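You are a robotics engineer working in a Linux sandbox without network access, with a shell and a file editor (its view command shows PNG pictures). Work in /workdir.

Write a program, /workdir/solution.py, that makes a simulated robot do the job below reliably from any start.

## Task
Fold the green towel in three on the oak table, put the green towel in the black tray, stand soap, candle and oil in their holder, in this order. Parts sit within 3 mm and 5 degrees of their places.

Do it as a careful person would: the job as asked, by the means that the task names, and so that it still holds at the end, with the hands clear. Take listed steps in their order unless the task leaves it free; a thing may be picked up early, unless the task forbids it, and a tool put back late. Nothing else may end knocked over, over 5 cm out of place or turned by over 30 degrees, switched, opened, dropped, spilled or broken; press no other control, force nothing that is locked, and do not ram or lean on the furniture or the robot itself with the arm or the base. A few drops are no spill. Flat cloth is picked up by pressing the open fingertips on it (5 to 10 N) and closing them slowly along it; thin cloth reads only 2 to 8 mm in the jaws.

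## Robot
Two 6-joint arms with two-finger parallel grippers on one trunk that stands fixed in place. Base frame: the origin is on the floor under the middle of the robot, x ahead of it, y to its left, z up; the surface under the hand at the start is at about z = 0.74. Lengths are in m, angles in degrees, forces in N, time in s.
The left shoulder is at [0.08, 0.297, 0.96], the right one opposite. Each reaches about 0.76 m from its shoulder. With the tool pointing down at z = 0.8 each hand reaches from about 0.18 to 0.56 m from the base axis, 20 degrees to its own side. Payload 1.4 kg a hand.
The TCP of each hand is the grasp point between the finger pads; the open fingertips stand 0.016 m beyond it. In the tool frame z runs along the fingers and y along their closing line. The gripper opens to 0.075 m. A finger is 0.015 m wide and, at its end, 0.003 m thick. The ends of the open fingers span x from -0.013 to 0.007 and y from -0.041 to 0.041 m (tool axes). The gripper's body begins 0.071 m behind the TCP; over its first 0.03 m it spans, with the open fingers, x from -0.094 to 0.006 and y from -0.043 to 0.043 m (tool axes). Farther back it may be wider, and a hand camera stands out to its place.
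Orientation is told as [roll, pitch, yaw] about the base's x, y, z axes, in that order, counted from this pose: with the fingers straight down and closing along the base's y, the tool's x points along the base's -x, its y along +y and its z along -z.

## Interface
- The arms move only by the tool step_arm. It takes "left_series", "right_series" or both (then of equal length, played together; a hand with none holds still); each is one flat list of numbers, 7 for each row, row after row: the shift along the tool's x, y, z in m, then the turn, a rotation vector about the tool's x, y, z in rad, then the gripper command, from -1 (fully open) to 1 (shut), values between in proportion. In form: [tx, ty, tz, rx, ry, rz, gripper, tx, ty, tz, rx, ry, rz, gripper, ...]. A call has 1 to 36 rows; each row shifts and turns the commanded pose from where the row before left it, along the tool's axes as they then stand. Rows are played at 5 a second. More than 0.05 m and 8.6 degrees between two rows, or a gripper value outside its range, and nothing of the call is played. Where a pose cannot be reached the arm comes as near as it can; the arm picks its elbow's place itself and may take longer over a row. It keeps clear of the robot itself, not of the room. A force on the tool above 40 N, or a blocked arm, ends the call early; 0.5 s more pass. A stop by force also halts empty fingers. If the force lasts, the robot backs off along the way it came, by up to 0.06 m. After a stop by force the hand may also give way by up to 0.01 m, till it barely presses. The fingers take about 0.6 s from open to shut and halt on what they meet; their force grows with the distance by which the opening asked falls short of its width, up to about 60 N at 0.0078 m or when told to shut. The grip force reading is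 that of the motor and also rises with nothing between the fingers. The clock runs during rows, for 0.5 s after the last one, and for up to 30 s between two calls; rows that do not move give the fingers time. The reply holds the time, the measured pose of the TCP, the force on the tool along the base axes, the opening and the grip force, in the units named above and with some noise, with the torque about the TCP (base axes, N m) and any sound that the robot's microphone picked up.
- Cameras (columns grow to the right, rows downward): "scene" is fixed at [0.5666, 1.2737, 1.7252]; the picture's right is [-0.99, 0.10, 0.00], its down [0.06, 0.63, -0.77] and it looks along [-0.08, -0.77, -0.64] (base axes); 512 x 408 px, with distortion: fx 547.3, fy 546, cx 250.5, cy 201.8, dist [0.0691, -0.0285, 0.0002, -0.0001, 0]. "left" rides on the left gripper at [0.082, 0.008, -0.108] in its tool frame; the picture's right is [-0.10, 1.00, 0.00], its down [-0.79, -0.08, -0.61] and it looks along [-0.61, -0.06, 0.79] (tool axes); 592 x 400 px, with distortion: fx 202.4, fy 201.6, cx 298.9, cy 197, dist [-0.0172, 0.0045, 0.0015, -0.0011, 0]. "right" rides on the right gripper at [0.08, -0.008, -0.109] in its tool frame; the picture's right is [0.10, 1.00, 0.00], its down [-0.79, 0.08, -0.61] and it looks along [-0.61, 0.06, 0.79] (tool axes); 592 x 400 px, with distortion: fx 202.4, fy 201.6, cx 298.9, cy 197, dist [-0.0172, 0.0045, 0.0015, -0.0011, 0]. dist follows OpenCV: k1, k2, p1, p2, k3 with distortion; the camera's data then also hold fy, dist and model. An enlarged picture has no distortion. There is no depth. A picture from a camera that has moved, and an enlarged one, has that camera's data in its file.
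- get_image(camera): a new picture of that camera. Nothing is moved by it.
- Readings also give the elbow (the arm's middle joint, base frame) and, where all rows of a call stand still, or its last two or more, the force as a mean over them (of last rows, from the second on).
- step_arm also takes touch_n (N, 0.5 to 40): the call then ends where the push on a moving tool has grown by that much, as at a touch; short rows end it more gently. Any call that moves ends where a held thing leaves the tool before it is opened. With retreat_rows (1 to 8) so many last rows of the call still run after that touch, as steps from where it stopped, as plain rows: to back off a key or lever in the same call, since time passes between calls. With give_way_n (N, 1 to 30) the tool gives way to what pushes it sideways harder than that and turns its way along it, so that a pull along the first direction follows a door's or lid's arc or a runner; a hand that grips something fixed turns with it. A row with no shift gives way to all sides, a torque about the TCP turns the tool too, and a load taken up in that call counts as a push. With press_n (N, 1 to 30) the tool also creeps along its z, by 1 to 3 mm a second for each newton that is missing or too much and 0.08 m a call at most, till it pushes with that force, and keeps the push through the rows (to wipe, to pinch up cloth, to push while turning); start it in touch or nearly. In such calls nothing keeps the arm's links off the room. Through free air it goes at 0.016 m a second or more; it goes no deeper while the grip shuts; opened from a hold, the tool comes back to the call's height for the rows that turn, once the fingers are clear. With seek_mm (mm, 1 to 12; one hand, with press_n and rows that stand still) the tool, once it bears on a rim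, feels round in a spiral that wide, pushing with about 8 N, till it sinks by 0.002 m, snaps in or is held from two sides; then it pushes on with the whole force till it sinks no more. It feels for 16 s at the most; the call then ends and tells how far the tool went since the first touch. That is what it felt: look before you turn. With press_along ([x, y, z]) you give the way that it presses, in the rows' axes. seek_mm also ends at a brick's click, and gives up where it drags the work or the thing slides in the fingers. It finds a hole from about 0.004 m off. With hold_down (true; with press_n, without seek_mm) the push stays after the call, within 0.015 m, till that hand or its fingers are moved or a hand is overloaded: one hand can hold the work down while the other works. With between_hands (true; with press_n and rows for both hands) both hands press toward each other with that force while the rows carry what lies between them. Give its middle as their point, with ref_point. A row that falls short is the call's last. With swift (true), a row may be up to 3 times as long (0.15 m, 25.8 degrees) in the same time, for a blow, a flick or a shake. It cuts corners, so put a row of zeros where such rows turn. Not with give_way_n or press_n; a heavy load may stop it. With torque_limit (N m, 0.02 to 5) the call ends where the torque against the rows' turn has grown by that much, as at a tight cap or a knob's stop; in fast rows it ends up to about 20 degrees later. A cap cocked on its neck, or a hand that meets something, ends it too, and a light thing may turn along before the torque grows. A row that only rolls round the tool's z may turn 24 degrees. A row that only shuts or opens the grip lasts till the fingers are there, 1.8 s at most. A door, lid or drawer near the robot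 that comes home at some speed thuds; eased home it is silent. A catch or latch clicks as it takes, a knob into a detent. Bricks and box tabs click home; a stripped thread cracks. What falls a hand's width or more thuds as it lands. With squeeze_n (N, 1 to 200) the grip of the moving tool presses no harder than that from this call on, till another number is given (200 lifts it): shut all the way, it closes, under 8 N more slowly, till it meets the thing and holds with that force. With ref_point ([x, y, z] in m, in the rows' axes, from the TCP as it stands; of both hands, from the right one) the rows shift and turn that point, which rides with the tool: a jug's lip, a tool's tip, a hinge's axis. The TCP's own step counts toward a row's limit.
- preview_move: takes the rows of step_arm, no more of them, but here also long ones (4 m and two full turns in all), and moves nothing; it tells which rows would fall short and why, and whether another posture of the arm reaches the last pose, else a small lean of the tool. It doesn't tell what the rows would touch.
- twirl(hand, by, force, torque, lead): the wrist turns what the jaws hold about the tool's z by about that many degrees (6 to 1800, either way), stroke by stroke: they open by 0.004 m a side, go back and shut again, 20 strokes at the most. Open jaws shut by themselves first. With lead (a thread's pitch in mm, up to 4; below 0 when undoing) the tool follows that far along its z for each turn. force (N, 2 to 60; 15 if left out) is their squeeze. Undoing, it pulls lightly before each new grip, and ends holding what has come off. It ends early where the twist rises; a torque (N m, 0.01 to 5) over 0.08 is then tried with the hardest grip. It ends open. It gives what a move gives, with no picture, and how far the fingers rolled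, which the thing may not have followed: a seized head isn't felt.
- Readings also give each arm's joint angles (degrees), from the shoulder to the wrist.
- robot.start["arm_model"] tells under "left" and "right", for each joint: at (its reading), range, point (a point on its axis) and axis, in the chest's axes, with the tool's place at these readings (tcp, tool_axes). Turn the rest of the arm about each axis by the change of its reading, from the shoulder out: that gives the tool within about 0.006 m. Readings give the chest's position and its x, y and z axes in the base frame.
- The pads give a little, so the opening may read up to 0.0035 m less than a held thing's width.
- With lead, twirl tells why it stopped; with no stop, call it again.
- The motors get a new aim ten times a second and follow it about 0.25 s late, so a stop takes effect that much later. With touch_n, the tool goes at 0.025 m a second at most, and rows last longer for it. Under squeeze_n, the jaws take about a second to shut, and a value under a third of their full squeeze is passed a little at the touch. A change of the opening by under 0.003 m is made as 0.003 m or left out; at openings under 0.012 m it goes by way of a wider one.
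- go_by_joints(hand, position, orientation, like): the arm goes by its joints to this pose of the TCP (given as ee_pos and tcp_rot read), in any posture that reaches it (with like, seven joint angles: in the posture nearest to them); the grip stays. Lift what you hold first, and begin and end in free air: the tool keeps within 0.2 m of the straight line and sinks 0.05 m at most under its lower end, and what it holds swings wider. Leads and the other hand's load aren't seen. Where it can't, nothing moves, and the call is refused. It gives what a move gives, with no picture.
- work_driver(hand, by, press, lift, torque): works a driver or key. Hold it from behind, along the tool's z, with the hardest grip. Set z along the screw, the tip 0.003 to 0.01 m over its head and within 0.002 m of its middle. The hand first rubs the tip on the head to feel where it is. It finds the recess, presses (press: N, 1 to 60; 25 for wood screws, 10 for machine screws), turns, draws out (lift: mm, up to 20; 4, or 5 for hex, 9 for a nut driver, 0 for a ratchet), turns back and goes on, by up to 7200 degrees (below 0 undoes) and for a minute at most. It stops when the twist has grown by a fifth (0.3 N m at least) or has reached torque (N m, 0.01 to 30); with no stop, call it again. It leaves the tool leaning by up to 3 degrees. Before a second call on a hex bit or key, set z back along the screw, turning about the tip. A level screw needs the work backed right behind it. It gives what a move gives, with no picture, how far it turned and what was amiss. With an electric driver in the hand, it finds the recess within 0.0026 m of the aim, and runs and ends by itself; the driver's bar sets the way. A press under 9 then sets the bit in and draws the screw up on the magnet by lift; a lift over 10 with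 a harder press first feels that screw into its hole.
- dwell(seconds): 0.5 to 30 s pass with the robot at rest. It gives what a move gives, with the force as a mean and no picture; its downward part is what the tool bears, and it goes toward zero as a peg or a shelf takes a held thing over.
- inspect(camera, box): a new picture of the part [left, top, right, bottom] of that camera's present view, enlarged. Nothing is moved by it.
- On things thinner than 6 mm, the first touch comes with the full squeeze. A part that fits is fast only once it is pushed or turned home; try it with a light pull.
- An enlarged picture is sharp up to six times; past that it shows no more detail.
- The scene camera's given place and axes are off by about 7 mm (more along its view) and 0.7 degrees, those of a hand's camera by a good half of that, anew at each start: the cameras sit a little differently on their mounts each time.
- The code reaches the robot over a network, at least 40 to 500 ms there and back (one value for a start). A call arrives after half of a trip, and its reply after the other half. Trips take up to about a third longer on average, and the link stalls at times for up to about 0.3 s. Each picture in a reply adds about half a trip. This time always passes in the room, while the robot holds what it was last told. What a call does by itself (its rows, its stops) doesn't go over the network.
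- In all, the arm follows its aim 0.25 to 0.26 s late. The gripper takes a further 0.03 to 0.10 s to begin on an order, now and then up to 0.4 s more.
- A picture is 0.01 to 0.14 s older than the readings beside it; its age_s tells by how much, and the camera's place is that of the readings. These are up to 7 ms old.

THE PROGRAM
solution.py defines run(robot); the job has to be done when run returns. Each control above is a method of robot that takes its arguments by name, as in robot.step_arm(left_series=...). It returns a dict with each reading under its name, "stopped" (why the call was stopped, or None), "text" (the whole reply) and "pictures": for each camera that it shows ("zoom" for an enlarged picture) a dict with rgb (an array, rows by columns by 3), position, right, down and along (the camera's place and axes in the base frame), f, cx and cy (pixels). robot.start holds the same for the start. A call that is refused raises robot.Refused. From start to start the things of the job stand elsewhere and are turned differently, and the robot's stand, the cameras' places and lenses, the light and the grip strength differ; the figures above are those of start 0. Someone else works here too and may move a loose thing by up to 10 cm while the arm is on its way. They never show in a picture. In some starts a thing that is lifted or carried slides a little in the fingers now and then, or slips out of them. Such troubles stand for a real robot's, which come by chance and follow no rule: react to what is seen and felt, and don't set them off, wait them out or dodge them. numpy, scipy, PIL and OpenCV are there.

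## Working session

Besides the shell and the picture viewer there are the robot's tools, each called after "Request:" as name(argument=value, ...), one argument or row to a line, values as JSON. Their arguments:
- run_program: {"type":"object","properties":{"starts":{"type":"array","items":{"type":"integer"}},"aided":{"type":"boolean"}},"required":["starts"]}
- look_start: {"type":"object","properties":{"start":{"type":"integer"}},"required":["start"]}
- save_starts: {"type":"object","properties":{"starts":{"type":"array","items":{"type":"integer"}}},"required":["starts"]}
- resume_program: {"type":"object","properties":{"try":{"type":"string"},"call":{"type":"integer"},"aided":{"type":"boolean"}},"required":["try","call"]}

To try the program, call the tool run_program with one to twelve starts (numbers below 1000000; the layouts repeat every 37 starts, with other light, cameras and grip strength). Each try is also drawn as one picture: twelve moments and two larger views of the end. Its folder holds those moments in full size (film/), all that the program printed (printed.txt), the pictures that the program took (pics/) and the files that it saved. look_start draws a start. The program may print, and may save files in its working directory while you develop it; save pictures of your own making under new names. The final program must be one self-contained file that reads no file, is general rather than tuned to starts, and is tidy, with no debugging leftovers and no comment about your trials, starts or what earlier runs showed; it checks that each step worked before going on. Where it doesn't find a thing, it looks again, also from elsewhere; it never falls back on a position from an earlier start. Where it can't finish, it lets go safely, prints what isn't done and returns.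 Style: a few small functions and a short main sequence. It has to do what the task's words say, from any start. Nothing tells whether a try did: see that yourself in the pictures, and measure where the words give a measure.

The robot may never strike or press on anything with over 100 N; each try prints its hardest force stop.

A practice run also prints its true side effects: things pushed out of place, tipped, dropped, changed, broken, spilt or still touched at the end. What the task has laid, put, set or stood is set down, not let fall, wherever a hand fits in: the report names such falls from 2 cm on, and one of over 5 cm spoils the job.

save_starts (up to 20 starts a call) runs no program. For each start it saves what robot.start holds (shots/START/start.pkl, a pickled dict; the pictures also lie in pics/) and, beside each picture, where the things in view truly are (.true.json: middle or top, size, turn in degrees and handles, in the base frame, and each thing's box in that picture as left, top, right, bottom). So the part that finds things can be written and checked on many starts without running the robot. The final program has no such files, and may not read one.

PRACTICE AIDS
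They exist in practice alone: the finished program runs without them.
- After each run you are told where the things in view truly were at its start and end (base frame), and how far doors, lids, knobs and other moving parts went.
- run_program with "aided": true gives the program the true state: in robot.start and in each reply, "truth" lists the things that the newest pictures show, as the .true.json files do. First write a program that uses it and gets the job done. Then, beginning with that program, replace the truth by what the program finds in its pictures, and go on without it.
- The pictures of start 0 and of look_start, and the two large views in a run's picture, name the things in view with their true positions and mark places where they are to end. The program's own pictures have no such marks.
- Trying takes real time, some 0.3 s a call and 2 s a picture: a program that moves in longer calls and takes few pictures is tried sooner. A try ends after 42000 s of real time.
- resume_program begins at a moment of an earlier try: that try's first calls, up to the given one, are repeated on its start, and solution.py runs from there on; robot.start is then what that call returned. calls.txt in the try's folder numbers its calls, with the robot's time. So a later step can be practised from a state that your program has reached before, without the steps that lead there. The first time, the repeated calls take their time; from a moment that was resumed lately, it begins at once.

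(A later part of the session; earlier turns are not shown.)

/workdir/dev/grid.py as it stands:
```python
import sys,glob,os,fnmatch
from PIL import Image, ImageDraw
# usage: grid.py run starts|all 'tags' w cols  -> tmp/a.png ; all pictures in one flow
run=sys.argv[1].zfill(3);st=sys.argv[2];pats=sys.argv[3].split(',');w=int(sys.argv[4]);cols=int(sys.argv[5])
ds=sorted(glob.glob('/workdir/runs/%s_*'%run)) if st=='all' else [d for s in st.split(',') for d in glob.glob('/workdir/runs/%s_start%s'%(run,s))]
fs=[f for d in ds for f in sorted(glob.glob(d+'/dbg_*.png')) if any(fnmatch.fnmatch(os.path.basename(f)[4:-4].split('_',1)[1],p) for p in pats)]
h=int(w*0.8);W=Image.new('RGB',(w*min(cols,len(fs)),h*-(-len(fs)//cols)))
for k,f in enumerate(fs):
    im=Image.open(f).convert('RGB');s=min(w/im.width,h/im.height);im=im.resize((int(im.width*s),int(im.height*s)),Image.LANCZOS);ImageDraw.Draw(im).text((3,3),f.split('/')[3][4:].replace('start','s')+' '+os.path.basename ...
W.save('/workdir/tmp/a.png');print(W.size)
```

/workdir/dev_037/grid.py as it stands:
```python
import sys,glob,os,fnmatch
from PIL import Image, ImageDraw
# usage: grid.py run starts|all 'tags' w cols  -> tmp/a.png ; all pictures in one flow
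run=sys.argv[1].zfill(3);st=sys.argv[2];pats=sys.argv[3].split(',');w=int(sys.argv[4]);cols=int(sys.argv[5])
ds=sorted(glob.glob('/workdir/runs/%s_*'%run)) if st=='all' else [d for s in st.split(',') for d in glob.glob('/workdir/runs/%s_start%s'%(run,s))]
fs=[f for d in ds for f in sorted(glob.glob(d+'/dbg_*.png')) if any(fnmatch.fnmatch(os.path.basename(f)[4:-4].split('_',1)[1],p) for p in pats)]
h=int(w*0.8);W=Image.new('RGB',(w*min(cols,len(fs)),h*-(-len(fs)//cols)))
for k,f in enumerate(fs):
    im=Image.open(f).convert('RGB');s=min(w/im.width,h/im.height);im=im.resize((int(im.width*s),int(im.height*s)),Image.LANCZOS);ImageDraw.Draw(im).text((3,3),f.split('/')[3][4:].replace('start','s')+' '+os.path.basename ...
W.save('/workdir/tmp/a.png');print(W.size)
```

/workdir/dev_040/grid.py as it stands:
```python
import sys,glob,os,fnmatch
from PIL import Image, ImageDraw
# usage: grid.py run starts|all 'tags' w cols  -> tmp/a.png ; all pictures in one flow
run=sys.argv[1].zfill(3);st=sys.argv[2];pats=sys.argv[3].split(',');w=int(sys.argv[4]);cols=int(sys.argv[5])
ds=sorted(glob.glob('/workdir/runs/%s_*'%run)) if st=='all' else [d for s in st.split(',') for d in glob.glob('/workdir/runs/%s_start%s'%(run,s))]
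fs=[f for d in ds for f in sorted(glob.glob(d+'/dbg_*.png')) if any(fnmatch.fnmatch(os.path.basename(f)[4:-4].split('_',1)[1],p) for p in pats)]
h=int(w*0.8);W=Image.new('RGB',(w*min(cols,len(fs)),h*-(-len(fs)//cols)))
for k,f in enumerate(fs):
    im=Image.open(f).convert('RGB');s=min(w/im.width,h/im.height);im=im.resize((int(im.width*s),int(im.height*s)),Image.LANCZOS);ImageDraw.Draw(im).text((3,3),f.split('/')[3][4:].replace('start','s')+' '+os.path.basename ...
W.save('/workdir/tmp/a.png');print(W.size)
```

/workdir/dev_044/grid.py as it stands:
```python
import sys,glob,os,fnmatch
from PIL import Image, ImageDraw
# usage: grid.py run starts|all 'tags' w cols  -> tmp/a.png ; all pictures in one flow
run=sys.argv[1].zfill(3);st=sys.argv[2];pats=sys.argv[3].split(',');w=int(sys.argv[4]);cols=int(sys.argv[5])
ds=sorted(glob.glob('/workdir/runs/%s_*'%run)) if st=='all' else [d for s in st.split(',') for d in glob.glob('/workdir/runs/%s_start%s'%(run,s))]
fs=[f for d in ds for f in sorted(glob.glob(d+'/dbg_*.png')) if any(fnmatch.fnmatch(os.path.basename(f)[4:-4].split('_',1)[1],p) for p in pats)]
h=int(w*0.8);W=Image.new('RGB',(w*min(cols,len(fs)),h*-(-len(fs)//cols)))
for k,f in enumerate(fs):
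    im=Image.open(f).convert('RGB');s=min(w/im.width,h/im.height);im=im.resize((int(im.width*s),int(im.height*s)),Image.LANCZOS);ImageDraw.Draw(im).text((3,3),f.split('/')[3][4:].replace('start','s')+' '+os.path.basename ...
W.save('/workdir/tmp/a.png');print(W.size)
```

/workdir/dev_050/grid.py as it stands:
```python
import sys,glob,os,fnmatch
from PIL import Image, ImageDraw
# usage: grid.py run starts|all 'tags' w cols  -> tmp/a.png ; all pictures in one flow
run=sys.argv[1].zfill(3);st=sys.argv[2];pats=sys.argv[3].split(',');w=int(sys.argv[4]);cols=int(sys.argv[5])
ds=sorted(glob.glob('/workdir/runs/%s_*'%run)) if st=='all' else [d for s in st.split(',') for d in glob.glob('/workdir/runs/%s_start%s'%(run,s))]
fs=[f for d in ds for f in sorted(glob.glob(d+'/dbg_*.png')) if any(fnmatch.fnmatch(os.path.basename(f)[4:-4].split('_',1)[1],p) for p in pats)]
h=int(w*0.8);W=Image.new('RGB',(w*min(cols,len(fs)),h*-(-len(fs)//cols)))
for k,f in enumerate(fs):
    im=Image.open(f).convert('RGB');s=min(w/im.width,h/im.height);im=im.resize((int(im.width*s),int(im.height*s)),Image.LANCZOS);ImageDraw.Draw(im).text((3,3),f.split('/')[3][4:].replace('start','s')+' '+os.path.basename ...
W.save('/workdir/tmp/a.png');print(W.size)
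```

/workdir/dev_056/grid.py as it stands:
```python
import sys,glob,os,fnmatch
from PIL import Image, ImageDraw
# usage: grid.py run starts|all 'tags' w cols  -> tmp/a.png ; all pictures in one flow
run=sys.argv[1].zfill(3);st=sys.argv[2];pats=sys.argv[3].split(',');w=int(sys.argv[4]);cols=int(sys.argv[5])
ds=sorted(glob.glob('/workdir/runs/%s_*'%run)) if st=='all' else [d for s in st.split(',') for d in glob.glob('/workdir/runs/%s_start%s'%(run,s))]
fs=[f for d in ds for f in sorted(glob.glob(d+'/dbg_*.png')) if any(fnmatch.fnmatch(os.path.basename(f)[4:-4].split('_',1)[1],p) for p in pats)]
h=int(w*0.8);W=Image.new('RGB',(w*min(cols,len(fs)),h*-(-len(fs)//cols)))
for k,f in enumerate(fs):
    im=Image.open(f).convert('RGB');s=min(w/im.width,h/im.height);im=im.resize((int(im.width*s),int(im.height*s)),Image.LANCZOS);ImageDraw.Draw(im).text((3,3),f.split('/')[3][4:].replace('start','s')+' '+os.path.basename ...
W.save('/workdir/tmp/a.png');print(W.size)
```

```bash
cd /workdir; cat dev/p6_lane.py dev/p7_fold.py
```

```text
# ---------------------------------------------------------------- where to fold

def patch(lane, near, far, right=-WIDTH / 2, left=WIDTH / 2):
    """Pose and size of a rectangle in a lane."""
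    return lane @ pose([(near + far) / 2, (left + right) / 2, 0]), (far - near, left - right)


def side_lean(arm, frame):
    """How far a hand leans to its own side when both hold an edge: the more, the farther it has to reach across."""
    return rad(np.interp(arm.side * apply(inverse(frame), arm.shoulder)[1], (0.34, 0.54), (8, 32)))


def intrusion(cell, lane, points):
    """How far points lie within the room that the towel and the hands need; below zero outside of it."""
    return -outside(*patch(lane, -0.15, 0.34, -0.5, WIDTH / 2 + 0.09 + 0.15 * side_lean(cell.left, lane)), points)


def lane_cost(cell, lane):
    """How poorly a lane suits: for want of room or reach, or for the items that stand in it."""
    place, size = patch(lane, -0.04, 0.28)
    corners = apply(place, rectangle(size))
    rim = -outside(cell.table.T, TABLE_SIZE, corners).max()
    if rim < 0.02 or corners[:, 0].min() < 0.255:
        return np.inf
    room = [outside(place, size, thing.skin).min() for thing in (cell.tray, cell.holder)]
    reach = max(norm((apply(lane, [0.15, arm.side * 0.125, 0]) - arm.shoulder)[:2]) for arm in cell.arms)
    items, yaw = sum(intrusion(cell, lane, item.middle) > 0 for item in cell.items), azimuth(lane[:3, 0])
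    wants = [0.06 - rim, 0.29 - corners[:, 0].min(), 0.04 - room[0], 0.06 - room[1], reach - 0.48, reach - 0.57]
    return (np.maximum(wants, 0) / 0.02) ** 2 @ [1.5, 0.7, 2, 1.5, 0.2, 3] + 0.5 * items + 4 * abs(yaw) + 12 * yaw ** 2


def choose_lane(cell):
    """Where to fold: the middle of the near side of the folded towel, with x pointing away from the robot."""
    lanes = [upright([x, y, TABLE], rad(yaw)) for x, y, yaw in product(
        np.arange(0.28, 0.46, 0.01), np.arange(-0.33, 0.25, 0.01), range(-25, 26, 5))]
    return min(lanes, key=lambda lane: lane_cost(cell, lane))


# ---------------------------------------------------------------- folding

PEG_OPENING, PEG_INSET, TRAY_LEAN = 0.046, 0.025, 52

# Ways of the fingertips, as pairs of distance along the lane or the tray, and height.
UP_OPEN = [(0.1, 0.32), (0.16, 0.5)]
HELD_END_OPEN = [(0.21, 0.465), (0.25, 0.41), (0.32, 0.33), (0.24, 0.22), (0.07, 0.06), (0.025, 0.03), (0.005, 0.018)]
UP_DOUBLED = [(0.11, 0.12), (0.05, 0.25), (0.01, 0.36)]
FIRST_LAYER = [(0.01, 0.335), (0.09, 0.297), (0.14, 0.26), (0.23, 0.19)]
UPPER_LAYERS = [(0.2, 0.155), (0.15, 0.145), (0.095, 0.125), (0.05, 0.083), (0.027, 0.045), (0.022, 0.024)]
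UP_FOLDED = [(0.03, 0.12), (0.1, 0.23), (0.13, 0.31)]
INTO_TRAY = [(0.18, 0.3), (0.18, 0.255), (0.11, 0.225), (0.02, 0.155), (-0.072, 0.075), (-0.107, 0.03)]


def lead(holds, base, way, step=0.025, rest=0, lean=0):
    """Carry what the hands hold along the x axis of a pose; they pitch about the held edge, to lean or as the reach asks."""
    def pitched(frame, pitch):
        return {arm: frame @ pose(0, turn([0, -rad(pitch), 0])) @ hold for arm, hold in holds.items()}

    def station(frame, wanted):
        choices = (pitched(frame, pitch) for pitch in sorted(range(0, 100, 3), key=lambda pitch: abs(pitch - wanted)))
        return max(choices, key=lambda poses: min(8 if arm.reaches(T) else min(arm.slack(T), 7) for arm, T in poses.items()))

    now = np.mean([arm.T @ inverse(hold) for arm, hold in holds.items()], axis=0)
    frames = [upright(now[:3, 3], azimuth(now[:3, 1]) - np.pi / 2)] + [base @ pose([u, 0, h]) for u, h in way]
    frames = [blend(a, b, share) for a, b in zip(frames, frames[1:])
              for share in np.linspace(0, 1, 2 + int(norm((a - b)[:3, 3]) / 0.02))[1:]]
    stations = [station(frame, wanted) for frame, wanted in zip(frames, np.linspace(0, lean, len(frames)))]
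    move({arm: [poses[arm] for poses in stations] for arm in holds}, step=step, rest=rest)
    if not all(holds_cloth(arm) for arm in holds):
        raise Failed("the towel slipped out of the fingers")


def peg_poses(cell, points, turned=()):
    """Poses that close both hands across the line between two points, leaning apart till the arms are clear."""
    frame, obstacles = edge_frame(*points), cell.obstacles()
    for more in rad(range(0, 33, 4)):
        poses = {}
        for twist, (arm, point) in product((0, 10, -10, 20, -20, 30, -30, -40), zip(cell.arms, points)):
            inward = azimuth(frame[:3, 0]) - arm.side * rad(90 - twist)
            axes = tool(inward + np.pi * (arm in turned), min(side_lean(arm, frame) + more, rad(36)), inward)
            T = pose(point, axes) @ pose([-0.004, 0, -TIP])
            if arm not in poses and arm.reaches(T, 4 + 4 * (arm in turned)) and clearance(T, 0.056, obstacles) > 0.005:
                poses[arm] = T
        if len(poses) == 2 and gap_between(poses) > ELBOW_ROOM + 0.005:
            return poses
    raise Failed("the towel's edge is out of reach")


def holds_of(poses):
    """The poses of both hands in the frame of the line between their fingertips."""
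    bar = edge_frame(*(apply(poses[arm], TIP * UP) for arm in sorted(poses, key=lambda arm: -arm.side)))
    return {arm: inverse(bar) @ T for arm, T in poses.items()}


def widened(holds, by):
    return {arm: shifted(hold, [0, arm.side * by / 2, 0]) for arm, hold in holds.items()}


def peg(cell, points):
    """Pinch up a ridge between two points with both hands; returns their holds, or None if one comes up empty."""
    poses = peg_poses(cell, points)
    for arm in cell.arms:
        arm.opening = PEG_OPENING
    move({arm: [arm.raised(poses[arm], CLEAR), shifted(poses[arm], 0.04 * UP)] for arm in cell.arms})
    caught = pinch(poses, PEG_OPENING)
    log('PEG', [round(1000 * a.width, 1) for a in cell.arms], round(norm(points[0] - points[1]), 3), 'tilt', [round(np.degrees(np.arccos(-T[2, 2]))) for T in poses.values()], grips(cell)) #D
    if caught:
        return widened(holds_of(poses), 0.006)
    let_go(*cell.arms)
    return None


def line_up(cell):
    """Bring two held corners side by side over the lane, drawn apart; returns the hands' holds."""
    def ends(distance, height):
        return apply(cell.lane, [[distance, span / 2, height], [distance, -span / 2, height]])

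    turned = [arm for arm in cell.arms if heading(yaw_of(arm.T)) @ (arm.other.tip - arm.tip) < 0]
    span = max(stretch(cell, 0.2), 0.16)
    carry({arm: [arm.tip + 0.07 * UP, end] for arm, end in zip(cell.arms, ends(0.1, 0.16))},
          {arm: azimuth(cell.lane[:3, 0]) + arm.side * rad(90 if arm in turned else -90) for arm in cell.arms}, step=0.03)
    span = stretch(cell, WIDTH - 0.03) - 0.008
    return holds_of(peg_poses(cell, ends(*HELD_END_OPEN[-1]), turned))


def spread_out(cell):
    """Hang the towel from a short edge, and lay it along the lane so that its near half lies flat."""
    take_short_edge(cell)
    holds = line_up(cell)
    lead(holds, cell.lane, UP_OPEN, 0.035, rest=4)
    corners(cell, 'hang', apply(cell.lane, [0.16, 0, 0.24]), 0.4); log('HANG', in_lane(cell)) #D
    lead(holds, cell.lane, HELD_END_OPEN)
    let_go(*cell.arms)


def peg_third(cell):
    """Pinch the towel at both sides, a third of its length from the near end; returns the hands' holds."""
    for _ in range(3):
        plan = look_over(cell, 0.12)
        stripe = plan.stripe_near(cell.lane @ pose([0.22, 0, 0]))
        show_plan(cell, plan, 'open') #D
        if stripe is None:
            raise Failed("the towel does not lie open")
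        outer, inner = (plan.chord(apply(stripe, [-back, 0, 0]), stripe[:3, 1]) for back in (0.17, 0.099))
        log('STRIPE', (inverse(cell.lane) @ stripe)[:2, 3], round(np.degrees(azimuth(stripe[:3, 0]))), apply(inverse(stripe), np.r_[outer, inner])[:, 1], in_lane(cell)) #D
        if abs(norm(inner[0] - inner[1]) - WIDTH) > 0.02 or np.abs((outer - inner) @ stripe[:3, 1]).max() > 0.025:
            raise Failed("the towel does not lie flat")
        holds = peg(cell, inner - np.outer([1, -1], stripe[:3, 1]) * PEG_INSET)
        if holds:
            return holds
    raise Failed("the towel cannot be pinched")


def lay_first_layer(cell, holds):
    """Hang the towel up doubled, and lay the lower half of its long part down; returns the pose of its end."""
    place = cell.lane @ pose([0.045, 0, 0])
    for skew in (0.1, 0.15, 0.2):
        lead(holds, cell.lane, UP_DOUBLED, 0.035, rest=5)
        corners(cell, 'hang2', apply(cell.lane, [0.05, 0, 0.2]), 0.3); log('HANG', in_lane(cell)) #D
        lead(holds, cell.lane, FIRST_LAYER, rest=1)
        plan = plan_round(cell, place[:3, 3], [arm.look() for arm in cell.arms])
        edge, length = plan.edge_near(place)
        show_plan(cell, plan, 'first', [edge[:3, 3]]); log('FIRST', round(length, 3), (inverse(cell.lane) @ edge)[:2, 3], in_lane(cell)) #D
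        if abs(length - WIDTH) < 0.03 and norm(turn_between(edge, place)) < skew and norm((edge - place)[:3, 3]) < 0.06:
            return upright(at(edge[:3, 3], TABLE), azimuth(edge[:3, 0]))
    raise Failed("the towel's end does not lie down flat")


def is_folded(plan, leeway=0.03):
    size = plan.box[1]
    return np.abs(size - [WIDTH + 0.005, PANEL + 0.003]).max() < leeway and plan.area > (1 - 5 * leeway) * size.prod()


def fold_towel(cell):
    """Fold the towel in three, with one end inside and the other below; returns its pose."""
    spread_out(cell)
    save_state(cell, 'open') #D
    holds = peg_third(cell)
    lead(holds, lay_first_layer(cell, holds), UPPER_LAYERS, 0.02, lean=30)
    let_go(*cell.arms, opening=0.04)
    plan = look_over(cell, 0.11)
    show_plan(cell, plan, 'pack'); corners(cell, 'packside', plan.box[0][:3, 3], 0.25); log('PACK', plan.box[1], round(plan.area / plan.box[1].prod(), 2), pack_truth(cell)) #D
    if not is_folded(plan):
        raise Failed("the towel does not lie folded in three")
    return plan.box[0]


def tray_frame(cell):
    """The tray's pose with x along it, away from the robot."""
    return cell.tray.T @ upright(0, np.pi * (cell.tray.T[0, 0] < 0))


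def pushing_pose(arm, touch, least):
    """A pose with the fingertips level along the y axis of another, leaning outward by at least some degrees; None out of reach."""
    yaw = arm.bearing(touch[:3, 3]) + wrap(azimuth(touch[:3, 0]) - arm.bearing(touch[:3, 3]), np.pi)
    poses = (pose(at(touch[:3, 3], TABLE + 0.011), tool(yaw, tilt)) @ pose(-TIP * UP) for tilt in rad(range(least, 48, 2)))
    return next(filter(arm.reaches, poses), None)


def shove(cell, thing, goal, inside=False):
    """Slide a flat thing to a pose with the open fingertips, set against its side or inside its rim."""
    arm, sign = nearest_arm(cell, thing.middle), 1 if inside else -1
    way = upright(thing.middle, azimuth((goal - thing.T)[:3, 3]))
    rails = (apply(way, [[sign * u, side * WIDEST / 2, 0] for u in np.arange(0, 0.25, 0.002)]) for side in (1, -1))
    touch = edge_frame(*(rail[np.argmax(outside(thing.T, thing.size, rail) > -0.006 * sign)] for rail in rails))
    ends = shifted(touch, -0.022 * way[:3, 0]), goal @ inverse(thing.T) @ touch
    path = [pushing_pose(arm, blend(*ends, share), 40 * bool(thing.load)) for share in np.linspace(0, 1, 8)]
    path = [T for T in path if T is not None]
    if len(path) < 6 or min(clearance(T, WIDEST, cell.obstacles(thing, *thing.load)) for T in path) < 0.005:
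        raise Failed(f"there is no room to push the {thing.name}")
    arm.opening = WIDEST
    travel({arm: shifted(path[0], 0.03 * UP)})
    settle(arm, path[0], 0.002)
    handshot(arm, 'shove') #D
    move({arm: path}, step=0.008, rest=2)
    handshot(arm, 'shove'); log('SHOVE', thing.name, (goal - thing.T)[:2, 3], [round(np.degrees(np.arccos(-T[2, 2]))) for T in path], round(np.degrees(yaw_of(path[0])))) #D
    back = shifted(arm.T, -0.012 * way[:3, 0])
    move({arm: [back, shifted(back, 0.04 * UP)]}, step=0.015)
    thing.T = goal


def draw_tray_out(cell):
    """Find the tray; where it stands too near for the hand to reach over it, slide it out along its length."""
    survey(cell, [cell.tray])
    reach = norm((cell.tray.middle - cell.right.shoulder)[:2])
    if reach < 0.27:
        cell.homes.setdefault(cell.tray, cell.tray.T)
        shove(cell, cell.tray, shifted(cell.tray.T, (0.31 - reach) * tray_frame(cell)[:3, 0]), inside=True)
        survey(cell, [cell.tray])
        log('DRAWN', true_error(cell, cell.tray), cell.tray.middle) #D


def scoop_pose(cell, end):
    """The pose that gathers all layers at an end of the folded towel, with one finger on the table beside it."""
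    spot = end @ pose([0.022, 0, 0.01])
    T = pinch_pose(cell, cell.right, spot[:3, 3], azimuth(spot[:3, 1]), 0)
    return None if T is None else spot @ pose(0, turn([0, -rad(7), 0])) @ inverse(spot) @ T


def lift_folded(cell, T):
    """Lift the folded towel by the end that suits the wrist; returns the hand's axes, seen from that end."""
    def effort(end):
        grip = scoop_pose(cell, end)
        return np.inf if grip is None else abs(wrap(yaw_of(grip) - azimuth(-end[:3, 0])) + ahead) + np.arccos(-grip[2, 2])

    arm = cell.right
    ahead = azimuth(tray_frame(cell)[:3, 0]) - arm.bearing(cell.tray.middle)
    end = min((T @ upright(0, half) @ pose([-WIDTH / 2, 0, 0]) for half in (0, np.pi)), key=effort)
    grip = scoop_pose(cell, end)
    if grip is None:
        raise Failed("the folded towel is out of reach")
    arm.opening = 0.07
    travel({arm: arm.raised(grip, TABLE + 0.095)}, rest=1)
    plan = Plan(cell, [arm.look()], end[:3, 3], 0.15)
    gap = (plan.chord(apply(end, [0.04, 0, 0]), end[:3, 0])[1] - end[:3, 3]) @ end[:3, 0]
    show_plan(cell, plan, 'scoop', [end[:3, 3]]); log('GAP', round(gap, 3)) #D
    if abs(gap) > 0.02 or outside(T, (WIDTH, PANEL), plan.outline).max() > 0.045:
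        raise Failed("the folded towel is not where it was")
    if not pinch({arm: shifted(grip, gap * end[:3, 0])}, 0.07, 9):
        raise Failed("the folded towel cannot be pinched")
    log('END', round(1000 * arm.width, 1), 'left' if end[1, 0] < 0 else 'right'); handshot(arm, 'end') #D
    carry({arm: [apply(end, [u, 0, h]) for u, h in UP_FOLDED]}, {arm: yaw_of(grip)}, step=0.02)
    return inverse(end @ upright(0, np.pi))[:3, :3] @ grip[:3, :3]


def over_tray(cell, u, h, axes):
    """A pose over the tray's middle line that leans along it with the held edge level, or the most like that within reach."""
    arm, tray = cell.right, tray_frame(cell)
    changes = sorted(product(range(-50, 51, 5), range(-50, 51, 5), range(0, 11)), key=lambda change: norm(np.multiply(change, [1, 2.5, 15])))
    for tilt, swing, short in changes:
        T = tray @ upright([u - short / 100, 0, h], rad(swing)) @ pose(0, turn([0, -rad(TRAY_LEAN + tilt), 0]) @ axes) @ pose(-TIP * UP)
        if arm.reaches(T, 5) and clearance(T, 0.04, cell.tray.skin) > 0.008 and lowest_point(T) > TABLE - 0.005:
            log('OVER', u, h, TRAY_LEAN + tilt, swing, short) #D
            return T
    raise Failed("the tray is out of reach")


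def tray_has_moved(cell):
    """Look whether the tray still stands where it stood; if not, find it anew."""
    before, view = cell.tray.T, cell.scene.look()
    close = cell.scene.zoom(view, surroundings(cell.tray, 0.12))
    close.hidden = hidden_by_robot(cell, close) | close.mask("towel")
    share = sharpen(cell.tray, close)
    log('TRAYFIT', round(share, 2), (cell.tray.T - before)[:2, 3]) #D
    if share < 0.5 and spot(cell, cell.tray, close):
        share = sharpen(cell.tray, close)
    if share < 0.5 or norm((cell.tray.T - before)[:3, 3]) < 0.012:
        cell.tray.T = before
    return cell.tray.T is not before


def lay_in_tray(cell, axes):
    """Let the hanging towel trail in over the tray's far rim, and set it down along the tray with its open side up."""
    arm = cell.right
    for _ in range(3):
        path = [over_tray(cell, u, h, axes) for u, h in INTO_TRAY]
        move({arm: [arm.raised(T, TABLE + 0.27) for T in arm.arc(path[0])[:-1]] + path[:1]}, step=0.025, rest=2)
        if not tray_has_moved(cell):
            break
    corners(cell, 'over', arm.tip - 0.13 * UP, 0.3) #D
    move({arm: path[1:]}, step=0.02)
    let_go(arm, opening=0.045)


def lies_in_tray(cell):
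    """Whether the towel is seen folded, with the tray all round it."""
    middle = cell.tray.middle
    plan = plan_round(cell, middle, [look_down(cell.right, middle - 0.06 * heading(cell.right.bearing(middle)))], 0.02)
    overhang = np.mean(outside(cell.tray.T, TRAY_SIZE, plan.grid[plan.mask]) > 0.005)
    show_plan(cell, plan, 'tray'); corners(cell, 'side', cell.tray.middle, 0.25); log('TRAY', plan.box[1], round(plan.area / plan.box[1].prod(), 2), round(overhang, 3), pack_truth(cell), in_tray(cell)) #D
    return is_folded(plan, 0.047) and overhang < 0.01
```

```bash
cd /workdir; cat dev/t50.py dev/t52.py; python dev/t50.py 45 2>&1 | cut -c1-220 | tail -40
```

```text
import glob,re,sys,collections
lo=int(sys.argv[1]) if sys.argv[1:] else 40
ab={'a corner of the towel is out of reach':'reach','no second corner':'nocorner','does not lie flat':'notflat','does not lie open':'notopen',"end does not lie":'endflat','left the tool':'slip','slipped':'slip','folded in three':'notfolded','folded in the tray':'tray','cannot be pinched':'nopinch'}
n=0;first=0
for p in sorted(glob.glob('/workdir/runs/*_start*/log.txt')):
    r=int(p.split('/')[-2][:3])
    if r<lo or r==55: continue
    L=open(p).read().splitlines()
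    if not any(l.startswith(('P r','FLAP')) for l in L): continue
    seq=[]
    for l in L:
        if l.startswith('FAILED') and 'do_towel' in l:
            k=next((v for a,v in ab.items() if a in l),l[7:47]); st=re.findall(r"'(\w+)'",l[l.rindex('['):])
            seq.append(k+('@'+st[min(4,len(st)-1) if 'take_short_edge' in st else min(3,len(st)-1)] if k in('reach','slip','nopinch') or k not in ab.values() else ''))
    n+=1; first+=not seq
    ok=any(l.startswith(('PLAN','SURVEY')) for l in L[max([i for i,l in enumerate(L) if l.startswith('FAILED') and 'do_towel' in l]+[0]):])
    if seq: print(p.split('/')[-2],' '.join(seq),'OK' if ok else '--')
print(n,first)
import glob,re,sys
ab={'a corner of the towel is out of reach':'reach','no second corner':'nocorner','trails behind':'notrail','does not lie flat':'notflat','does not lie open':'notopen',"end does not lie":'endflat','left the tool':'slip','slipped':'slip','folded in three':'notfolded','folded in the tray':'tray','cannot be pinched':'nopinch'}
g=n=g0=n0=0
for p in sorted(glob.glob('/workdir/runs/%s_start*/log.txt'%sys.argv[1].zfill(3))):
    s=open(p).read(); print(p.split('/')[-2][9:], 'Traceback' in s and 'EXC' or '')
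    for t in re.split(r'\nTRY ',s)[1:]:
        o=[]
        for l in t.splitlines():
            w=l.split()
            if l.startswith('P '): o.append(w[1]+':'+next((x[2:] for x in w if x.startswith(w[1]+':')),'x'))
            if l.startswith('END'): o.append('-' if 'none' in l else 'E')
            if l.startswith('S '): o.append('S'+w[1])
            if l.startswith('FLAP'): o.append('F%d'%(1000*float(w[1])))
            if l.startswith(('TURNED','REPEG','SWAP','AGAIN')): o.append(w[0].lower())
            if l.startswith('GOOD'): o.append('GOOD'); break
            if l.startswith('FAILED'):
                k=next((v for a,v in ab.items() if a in l),l[7:60]); st=re.findall(r"'(\w+)'",l[l.rindex('['):])
                o.append(k.upper()+('@'+'/'.join(st[-3:-1]) if k in('reach','slip','nopinch') or k not in ab.values() else '')); break
        print('   ',' '.join(o))
        if t[0]=='0': n0+=1; g0+='GOOD' in o
        else: n+=1; g+='GOOD' in o
print(g0,n0,g,n)
049_start207 notopen OK
049_start208 nocorner notflat reach@pinch_tip reach@pinch_tip OK
049_start5319 nocorner OK
049_start7 nocorner OK
050_start208 nocorner reach@pinch_tip OK
050_start304 the tray is out of reach ['do_towel', 'l@over_tray reach@pinch_tip reach@pinch_tip the tray is out of reach ['do_towel', 'l@over_tray OK
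051_start45 reach@pinch_tip OK
052_start8 reach@pinch_tip a hand did not get where it was sent ['d@lay_flap a move was stopped: stopped in row 20 (r@lay_flap notopen reach@pinch_tip nocorner --
056_start410 reach@pinch_tip reach@pinch_tip reach@draw_out endflat nocorner notflat --
056_start412 nocorner OK
056_start418 reach@pinch_tip slip@lead nocorner reach@pinch_tip nocorner slip@draw_out --
69 58
```

```bash
cd /workdir; python dev/t52.py 57 | cut -c1-170; grep -n "def grips" -A14 dev/dbg.py; grep -n "^def " dev/dbg.py | tr '\n' ' '
```

```text
208 
    r:c2@40 E l:c1@27 S418 F266 r:c0@22 S241 S260 GOOD
    r:c2@41 - - - NOTRAIL
    r:c0@37 E l:c3@36 S379 F277 r:c2@30 S246 S269 NOTFOLDED
    r:c2@28 - - E l:c3@25 S426 F249 NOCORNER
    r:c1@34 - - - NOTRAIL
    r:c3@77 E l:c1@43 S419 F248 r:c0@29 S223 S259 GOOD
    r:c0@63 - E l:c1@30 S457 F239 NOCORNER
407 
    r:c2@7 E l:c1@29 S456 F264 r:c0@36 S232 S256 GOOD
    r:c3@27 - - E l:x l:c0@31 S327 F212 r:c1@36 S210 S245 GOOD
    r:c2@46 - E l:c0@33 S503 F238 r:c1@33 S208 S258 GOOD
    r:c0@96 - - - NOTRAIL
    r:c3@25 E l:c0@28 S382 F257 r:c1@38 S227 S262 GOOD
    r:c1@17 - - - NOTRAIL
    r:c1@39 E l:c0@81 S441 F186 turned r:c1@34 S177 S186 NOTFLAT
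408 
    r:c2@43 E l:c1@28 S420 F185 r:c0@36 S236 S258 GOOD
    r:c0@71 - E l:c1@8 S291 F176 turned REACH@take_short_edge/pinch_tip
    r:c2@26 r:c2@40 E l:x l:c1@88 S476 F141 NOCORNER
    r:c2@12 E l:c1@62 S462 F170 turned r:c0@79 S150 S160 NOTOPEN
    r:c3@58 E l:c1@27 S521 F267 r:c0@34 S240 S262 GOOD
    r:c0@23 - - - NOTRAIL
    r:c3@27 E l:c1@31 S382 F162 turned REACH@take_short_edge/pinch_tip
409 
    r:c2@33 E l:x l:c1@41 S413 F207 r:c0@36 S240 S266 GOOD
    r:c0@21 - E l:c1@34 S407 F242 NOCORNER
    r:x r:c3@45 E l:c1@28 S523 F248 r:c0@28 S232 S268 GOOD
    r:c0@99 - - - NOTRAIL
    r:c0@69 - - - NOTRAIL
    r:c2@60 - E l:c1@22 S422 F222 r:c0@4 S200 S220 GOOD
    r:c1@82 - - - NOTRAIL
410 
    r:c2@40 E l:c1@37 S407 F108 turned r:x r:c0@72 S207 S268 NOTOPEN
    r:c3@89 E l:c1@30 S470 F278 r:c0@23 S259 S276 GOOD
    r:c0@21 - - - NOTRAIL
    r:c0@36 - - - NOTRAIL
    r:c0@60 - - - NOTRAIL
    r:c0@29 - - - NOTRAIL
    r:c0@16 - - E l:c2@69 S515 F151 r:c3@33 S161 S175 NOTOPEN
411 
    r:c2@40 E l:c1@29 S425 F224 r:c0@34 S236 S257 GOOD
    r:c2@83 - - - NOTRAIL
    r:c3@41 - - - NOTRAIL
    r:c2@29 E l:c0@20 S393 F233 NOCORNER
    r:c1@41 SLIP@draw_out/carry
    r:c1@62 - - - NOTRAIL
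    r:c3@67 E l:c1@36 S492 F115 r:c0@30 S169 S264 GOOD
412 
    r:c2@26 E l:c1@26 S434 F247 r:c0@33 S230 S258 GOOD
    r:c0@46 - - E l:c1@54 S343 F295 r:c1@27 S279 S280 NOTOPEN
    r:c0@37 - - E l:c3@124 S381 F240 r:c3@28 S214 S266 NOTOPEN
    r:c0@13 - - - NOTRAIL
    r:c2@40 - - - NOTRAIL
    r:c0@29 - - - NOTRAIL
    r:c3@46 - E l:c1@36 S429 F127 NOCORNER
413 
    r:c2@30 E l:c1@21 S423 F282 r:c0@40 S244 S267 GOOD
    r:c3@85 - E l:c0@46 S473 F252 r:c1@41 S214 S255 GOOD
    r:c2@53 - - - NOTRAIL
    r:c2@19 - - - NOTRAIL
    r:c2@24 - E REACH@take_short_edge/pinch_tip
    r:c0@33 - - - NOTRAIL
    r:c3@22 - E REACH@take_short_edge/pinch_tip
414 
    r:c2@24 E l:c1@29 S416 F230 r:c0@33 S235 S258 GOOD
    r:x r:x r:x NOPINCH@take_short_edge/draw_out
    r:c0@42 - - E l:c0@80 S364 F125 NOCORNER
    r:c2@32 E l:c1@91 S454 F110 NOCORNER
    r:c3@17 E l:c1@91 S438 F105 NOCORNER
    r:c2@31 E l:c1@93 S483 F94 NOCORNER
    r:c2@49 - E l:c1@95 S430 F135 turned REACH@take_short_edge/pinch_tip
416 
    r:c2@18 E l:c1@27 S436 F275 r:c0@35 S243 S266 GOOD
    r:c3@42 - - - NOTRAIL
    r:c2@36 E l:c1@47 S369 F160 NOCORNER
    THE TOWEL IS OUT OF REACH ['STEP', 'FOLD_TOWEL', 'SPR@draw_out/fetch_heap
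    THE TOWEL IS OUT OF REACH ['STEP', 'FOLD_TOWEL', 'SPR@draw_out/fetch_heap
    THE TOWEL IS OUT OF REACH ['STEP', 'FOLD_TOWEL', 'SPR@draw_out/fetch_heap
    THE TOWEL IS OUT OF REACH ['STEP', 'FOLD_TOWEL', 'SPR@draw_out/fetch_heap
417 
    r:c2@27 E l:c1@29 S429 F134 NOCORNER
    r:c2@29 E l:c1@29 S432 F271 r:c0@36 S238 S259 GOOD
    r:c2@66 - - - NOTRAIL
    r:c3@40 - - - NOTRAIL
    r:c0@16 - - - NOTRAIL
    r:c3@27 - - - NOTRAIL
    r:c2@15 E l:c0@30 S488 F254 r:c1@28 S233 S265 GOOD
418 
    r:c2@59 E l:c1@23 S392 F190 r:c0@33 S227 S247 GOOD
    r:c2@27 - - E l:c0@43 S450 F227 NOCORNER
    r:c2@39 - - E l:c0@15 S534 F261 r:c1@38 S234 S257 GOOD
    r:c1@16 - - - NOTRAIL
    r:c0@44 E l:c2@27 S454 F244 r:c3@35 S211 S267 GOOD
    r:c3@29 - - - NOTRAIL
    r:c0@22 - E l:c3@91 S354 F242 NOCORNER
10 12 14 72
118:def grips(cell):
119-    if 'truth' not in cell.robot.start: return ''
120-    k = corners(cell); out = []
121-    for a in filter(holds_cloth, cell.arms):
122-        d = np.linalg.norm(k - a.tip, axis=1); out.append('%s:c%d@%d' % (a.name[0], d.argmin(), 1000 * d.min()))
123-    return ' '.join(out)
124-def pack_truth(cell):
125-    t = truth(cell, 'towel')
126-    if not t: return ''
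127-    k = mine(cell, np.array(t['own_corners'])); lo = k[np.argsort(k[:, 2])[:2]]; e = lo[0] - lo[1]; F = upright(at(lo.mean(0), TABLE), azimuth(e))
128-    k = apply(inverse(F), k[np.argsort(k[:, 2])]); k[:, 1] = abs(k[:, 1])
129-    return (1000 * k).round().astype(int).tolist(), t['lies_open'], t['top_z']
130-def dump(cell, tag, view, thing):
131-    with open('views.pkl', 'ab') as f:
132-        pickle.dump(dict(tag=tag, name=thing.name, jpg=cv2.imencode('.jpg', img8(view), [1, 97, cv2.IMWRITE_JPEG_SAMPLING_FACTOR, cv2.IMWRITE_JPEG_SAMPLING_FACTOR_444])[1], T=view.T, f=view.f, c=view.c, hidden=np.packbits(view.hidden), hand=getattr(view, 'hand', None), things={k: t.T for k, t in cell.things.items()}, true=true_pose(cell, thing), raw=truth(cell, thing.name)), f)
23:def log(*a): print(' '.join(map(str, a)).replace('np.float64', '').replace('array', '')) 24:def save_state(cell, tag): 28:def load_state(robot, tag): 44:def truth(cell, name): 46:def mine(cell, p): 49:def report_things(cell): 57:def img8(v): return np.ascontiguousarray((np.clip(v.rgb if hasattr(v, 'rgb') else v, 0, 1) * 255).astype(np.uint8)) 59:def shot(im, tag): 61:def run(robot): 65:def corners(cell, tag=None, c=None, size=0.36): 75:def handshot(arm, tag): 77:def show_plan(cell, plan, tag, marks=()): 94:def true_pose(cell, thing): 97:def true_error(cell, thing): 100:def true_in_holder(cell, item): 104:def show_fit(view, things, tag): 110:def in_tray(cell): 115:def attempt(f, *a): 118:def grips(cell): 124:def pack_truth(cell): 130:def dump(cell, tag, view, thing): 133:def in_lane(cell): 138:def start_number(robot): 141:def quick_cell(robot): 158:def hang_shot(cell, holder, tag): 168:def tauten(cell, n=10): 177:def corner_error(cell, p): 
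```

```bash
cd /workdir; ls runs/057_start416/ | tr '\n' ' '; grep -E "^(LANE|SLIDE|TRY|FAILED|CRUMPLE)" runs/057_start416/log.txt | cut -c1-200; python dev/grid.py 57 416 flaps,fail 400 4
```

```text
calls.txt dbg_01_pick.png dbg_02_heap.png dbg_03_close.png dbg_04_trail.png dbg_05_close.png dbg_06_diag.png dbg_07_flaps.png dbg_08_close.png dbg_09_hang.png dbg_10_open.png dbg_11_hang2.png dbg_12_first.png dbg_13_pack.png dbg_14_packside.png dbg_15_heap.png dbg_16_close.png dbg_17_trail.png dbg_18_trail.png dbg_19_trail.png dbg_20_fail.png dbg_21_heap.png dbg_22_close.png dbg_23_trail.png dbg_24_close.png dbg_25_diag.png dbg_26_flaps.png dbg_27_flaps.png dbg_28_fail.png dbg_29_fail.png dbg_30_fail.png dbg_31_fail.png dbg_32_fail.png film film.png log.txt pics plans.pkl printed.txt solution.py state_cal.0.pkl state_cal.pkl state_clear.18.pkl state_clear.pkl state_fail.172.pkl state_fail.223.pkl state_fail.233.pkl state_fail.243.pkl state_fail.253.pkl state_fail.263.pkl state_fail.pkl state_open.90.pkl state_open.pkl views.pkl LANE [ 0.38 -0.03] 0
TRY 0
SLIDE right [ 0.595 -0.056] [0.44 0.06] 0.021
CRUMPLE
TRY 1
FAILED no corner of the towel trails behind ['step', 'fold_towel', 'spread_out', 'take_short_edge', 'draw_out']
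TRY 2
FAILED no second corner of the towel lies open ['step', 'fold_towel', 'spread_out', 'take_short_edge', 'flap_tip']
TRY 3
FAILED the towel is out of reach ['step', 'fold_towel', 'spread_out', 'take_short_edge', 'draw_out', 'fetch_heap', 'take_from_tray']
TRY 4
FAILED the towel is out of reach ['step', 'fold_towel', 'spread_out', 'take_short_edge', 'draw_out', 'fetch_heap', 'take_from_tray']
TRY 5
FAILED the towel is out of reach ['step', 'fold_towel', 'spread_out', 'take_short_edge', 'draw_out', 'fetch_heap', 'take_from_tray']
TRY 6
FAILED the towel is out of reach ['step', 'fold_towel', 'spread_out', 'take_short_edge', 'draw_out', 'fetch_heap', 'take_from_tray']
(1600, 960)
```

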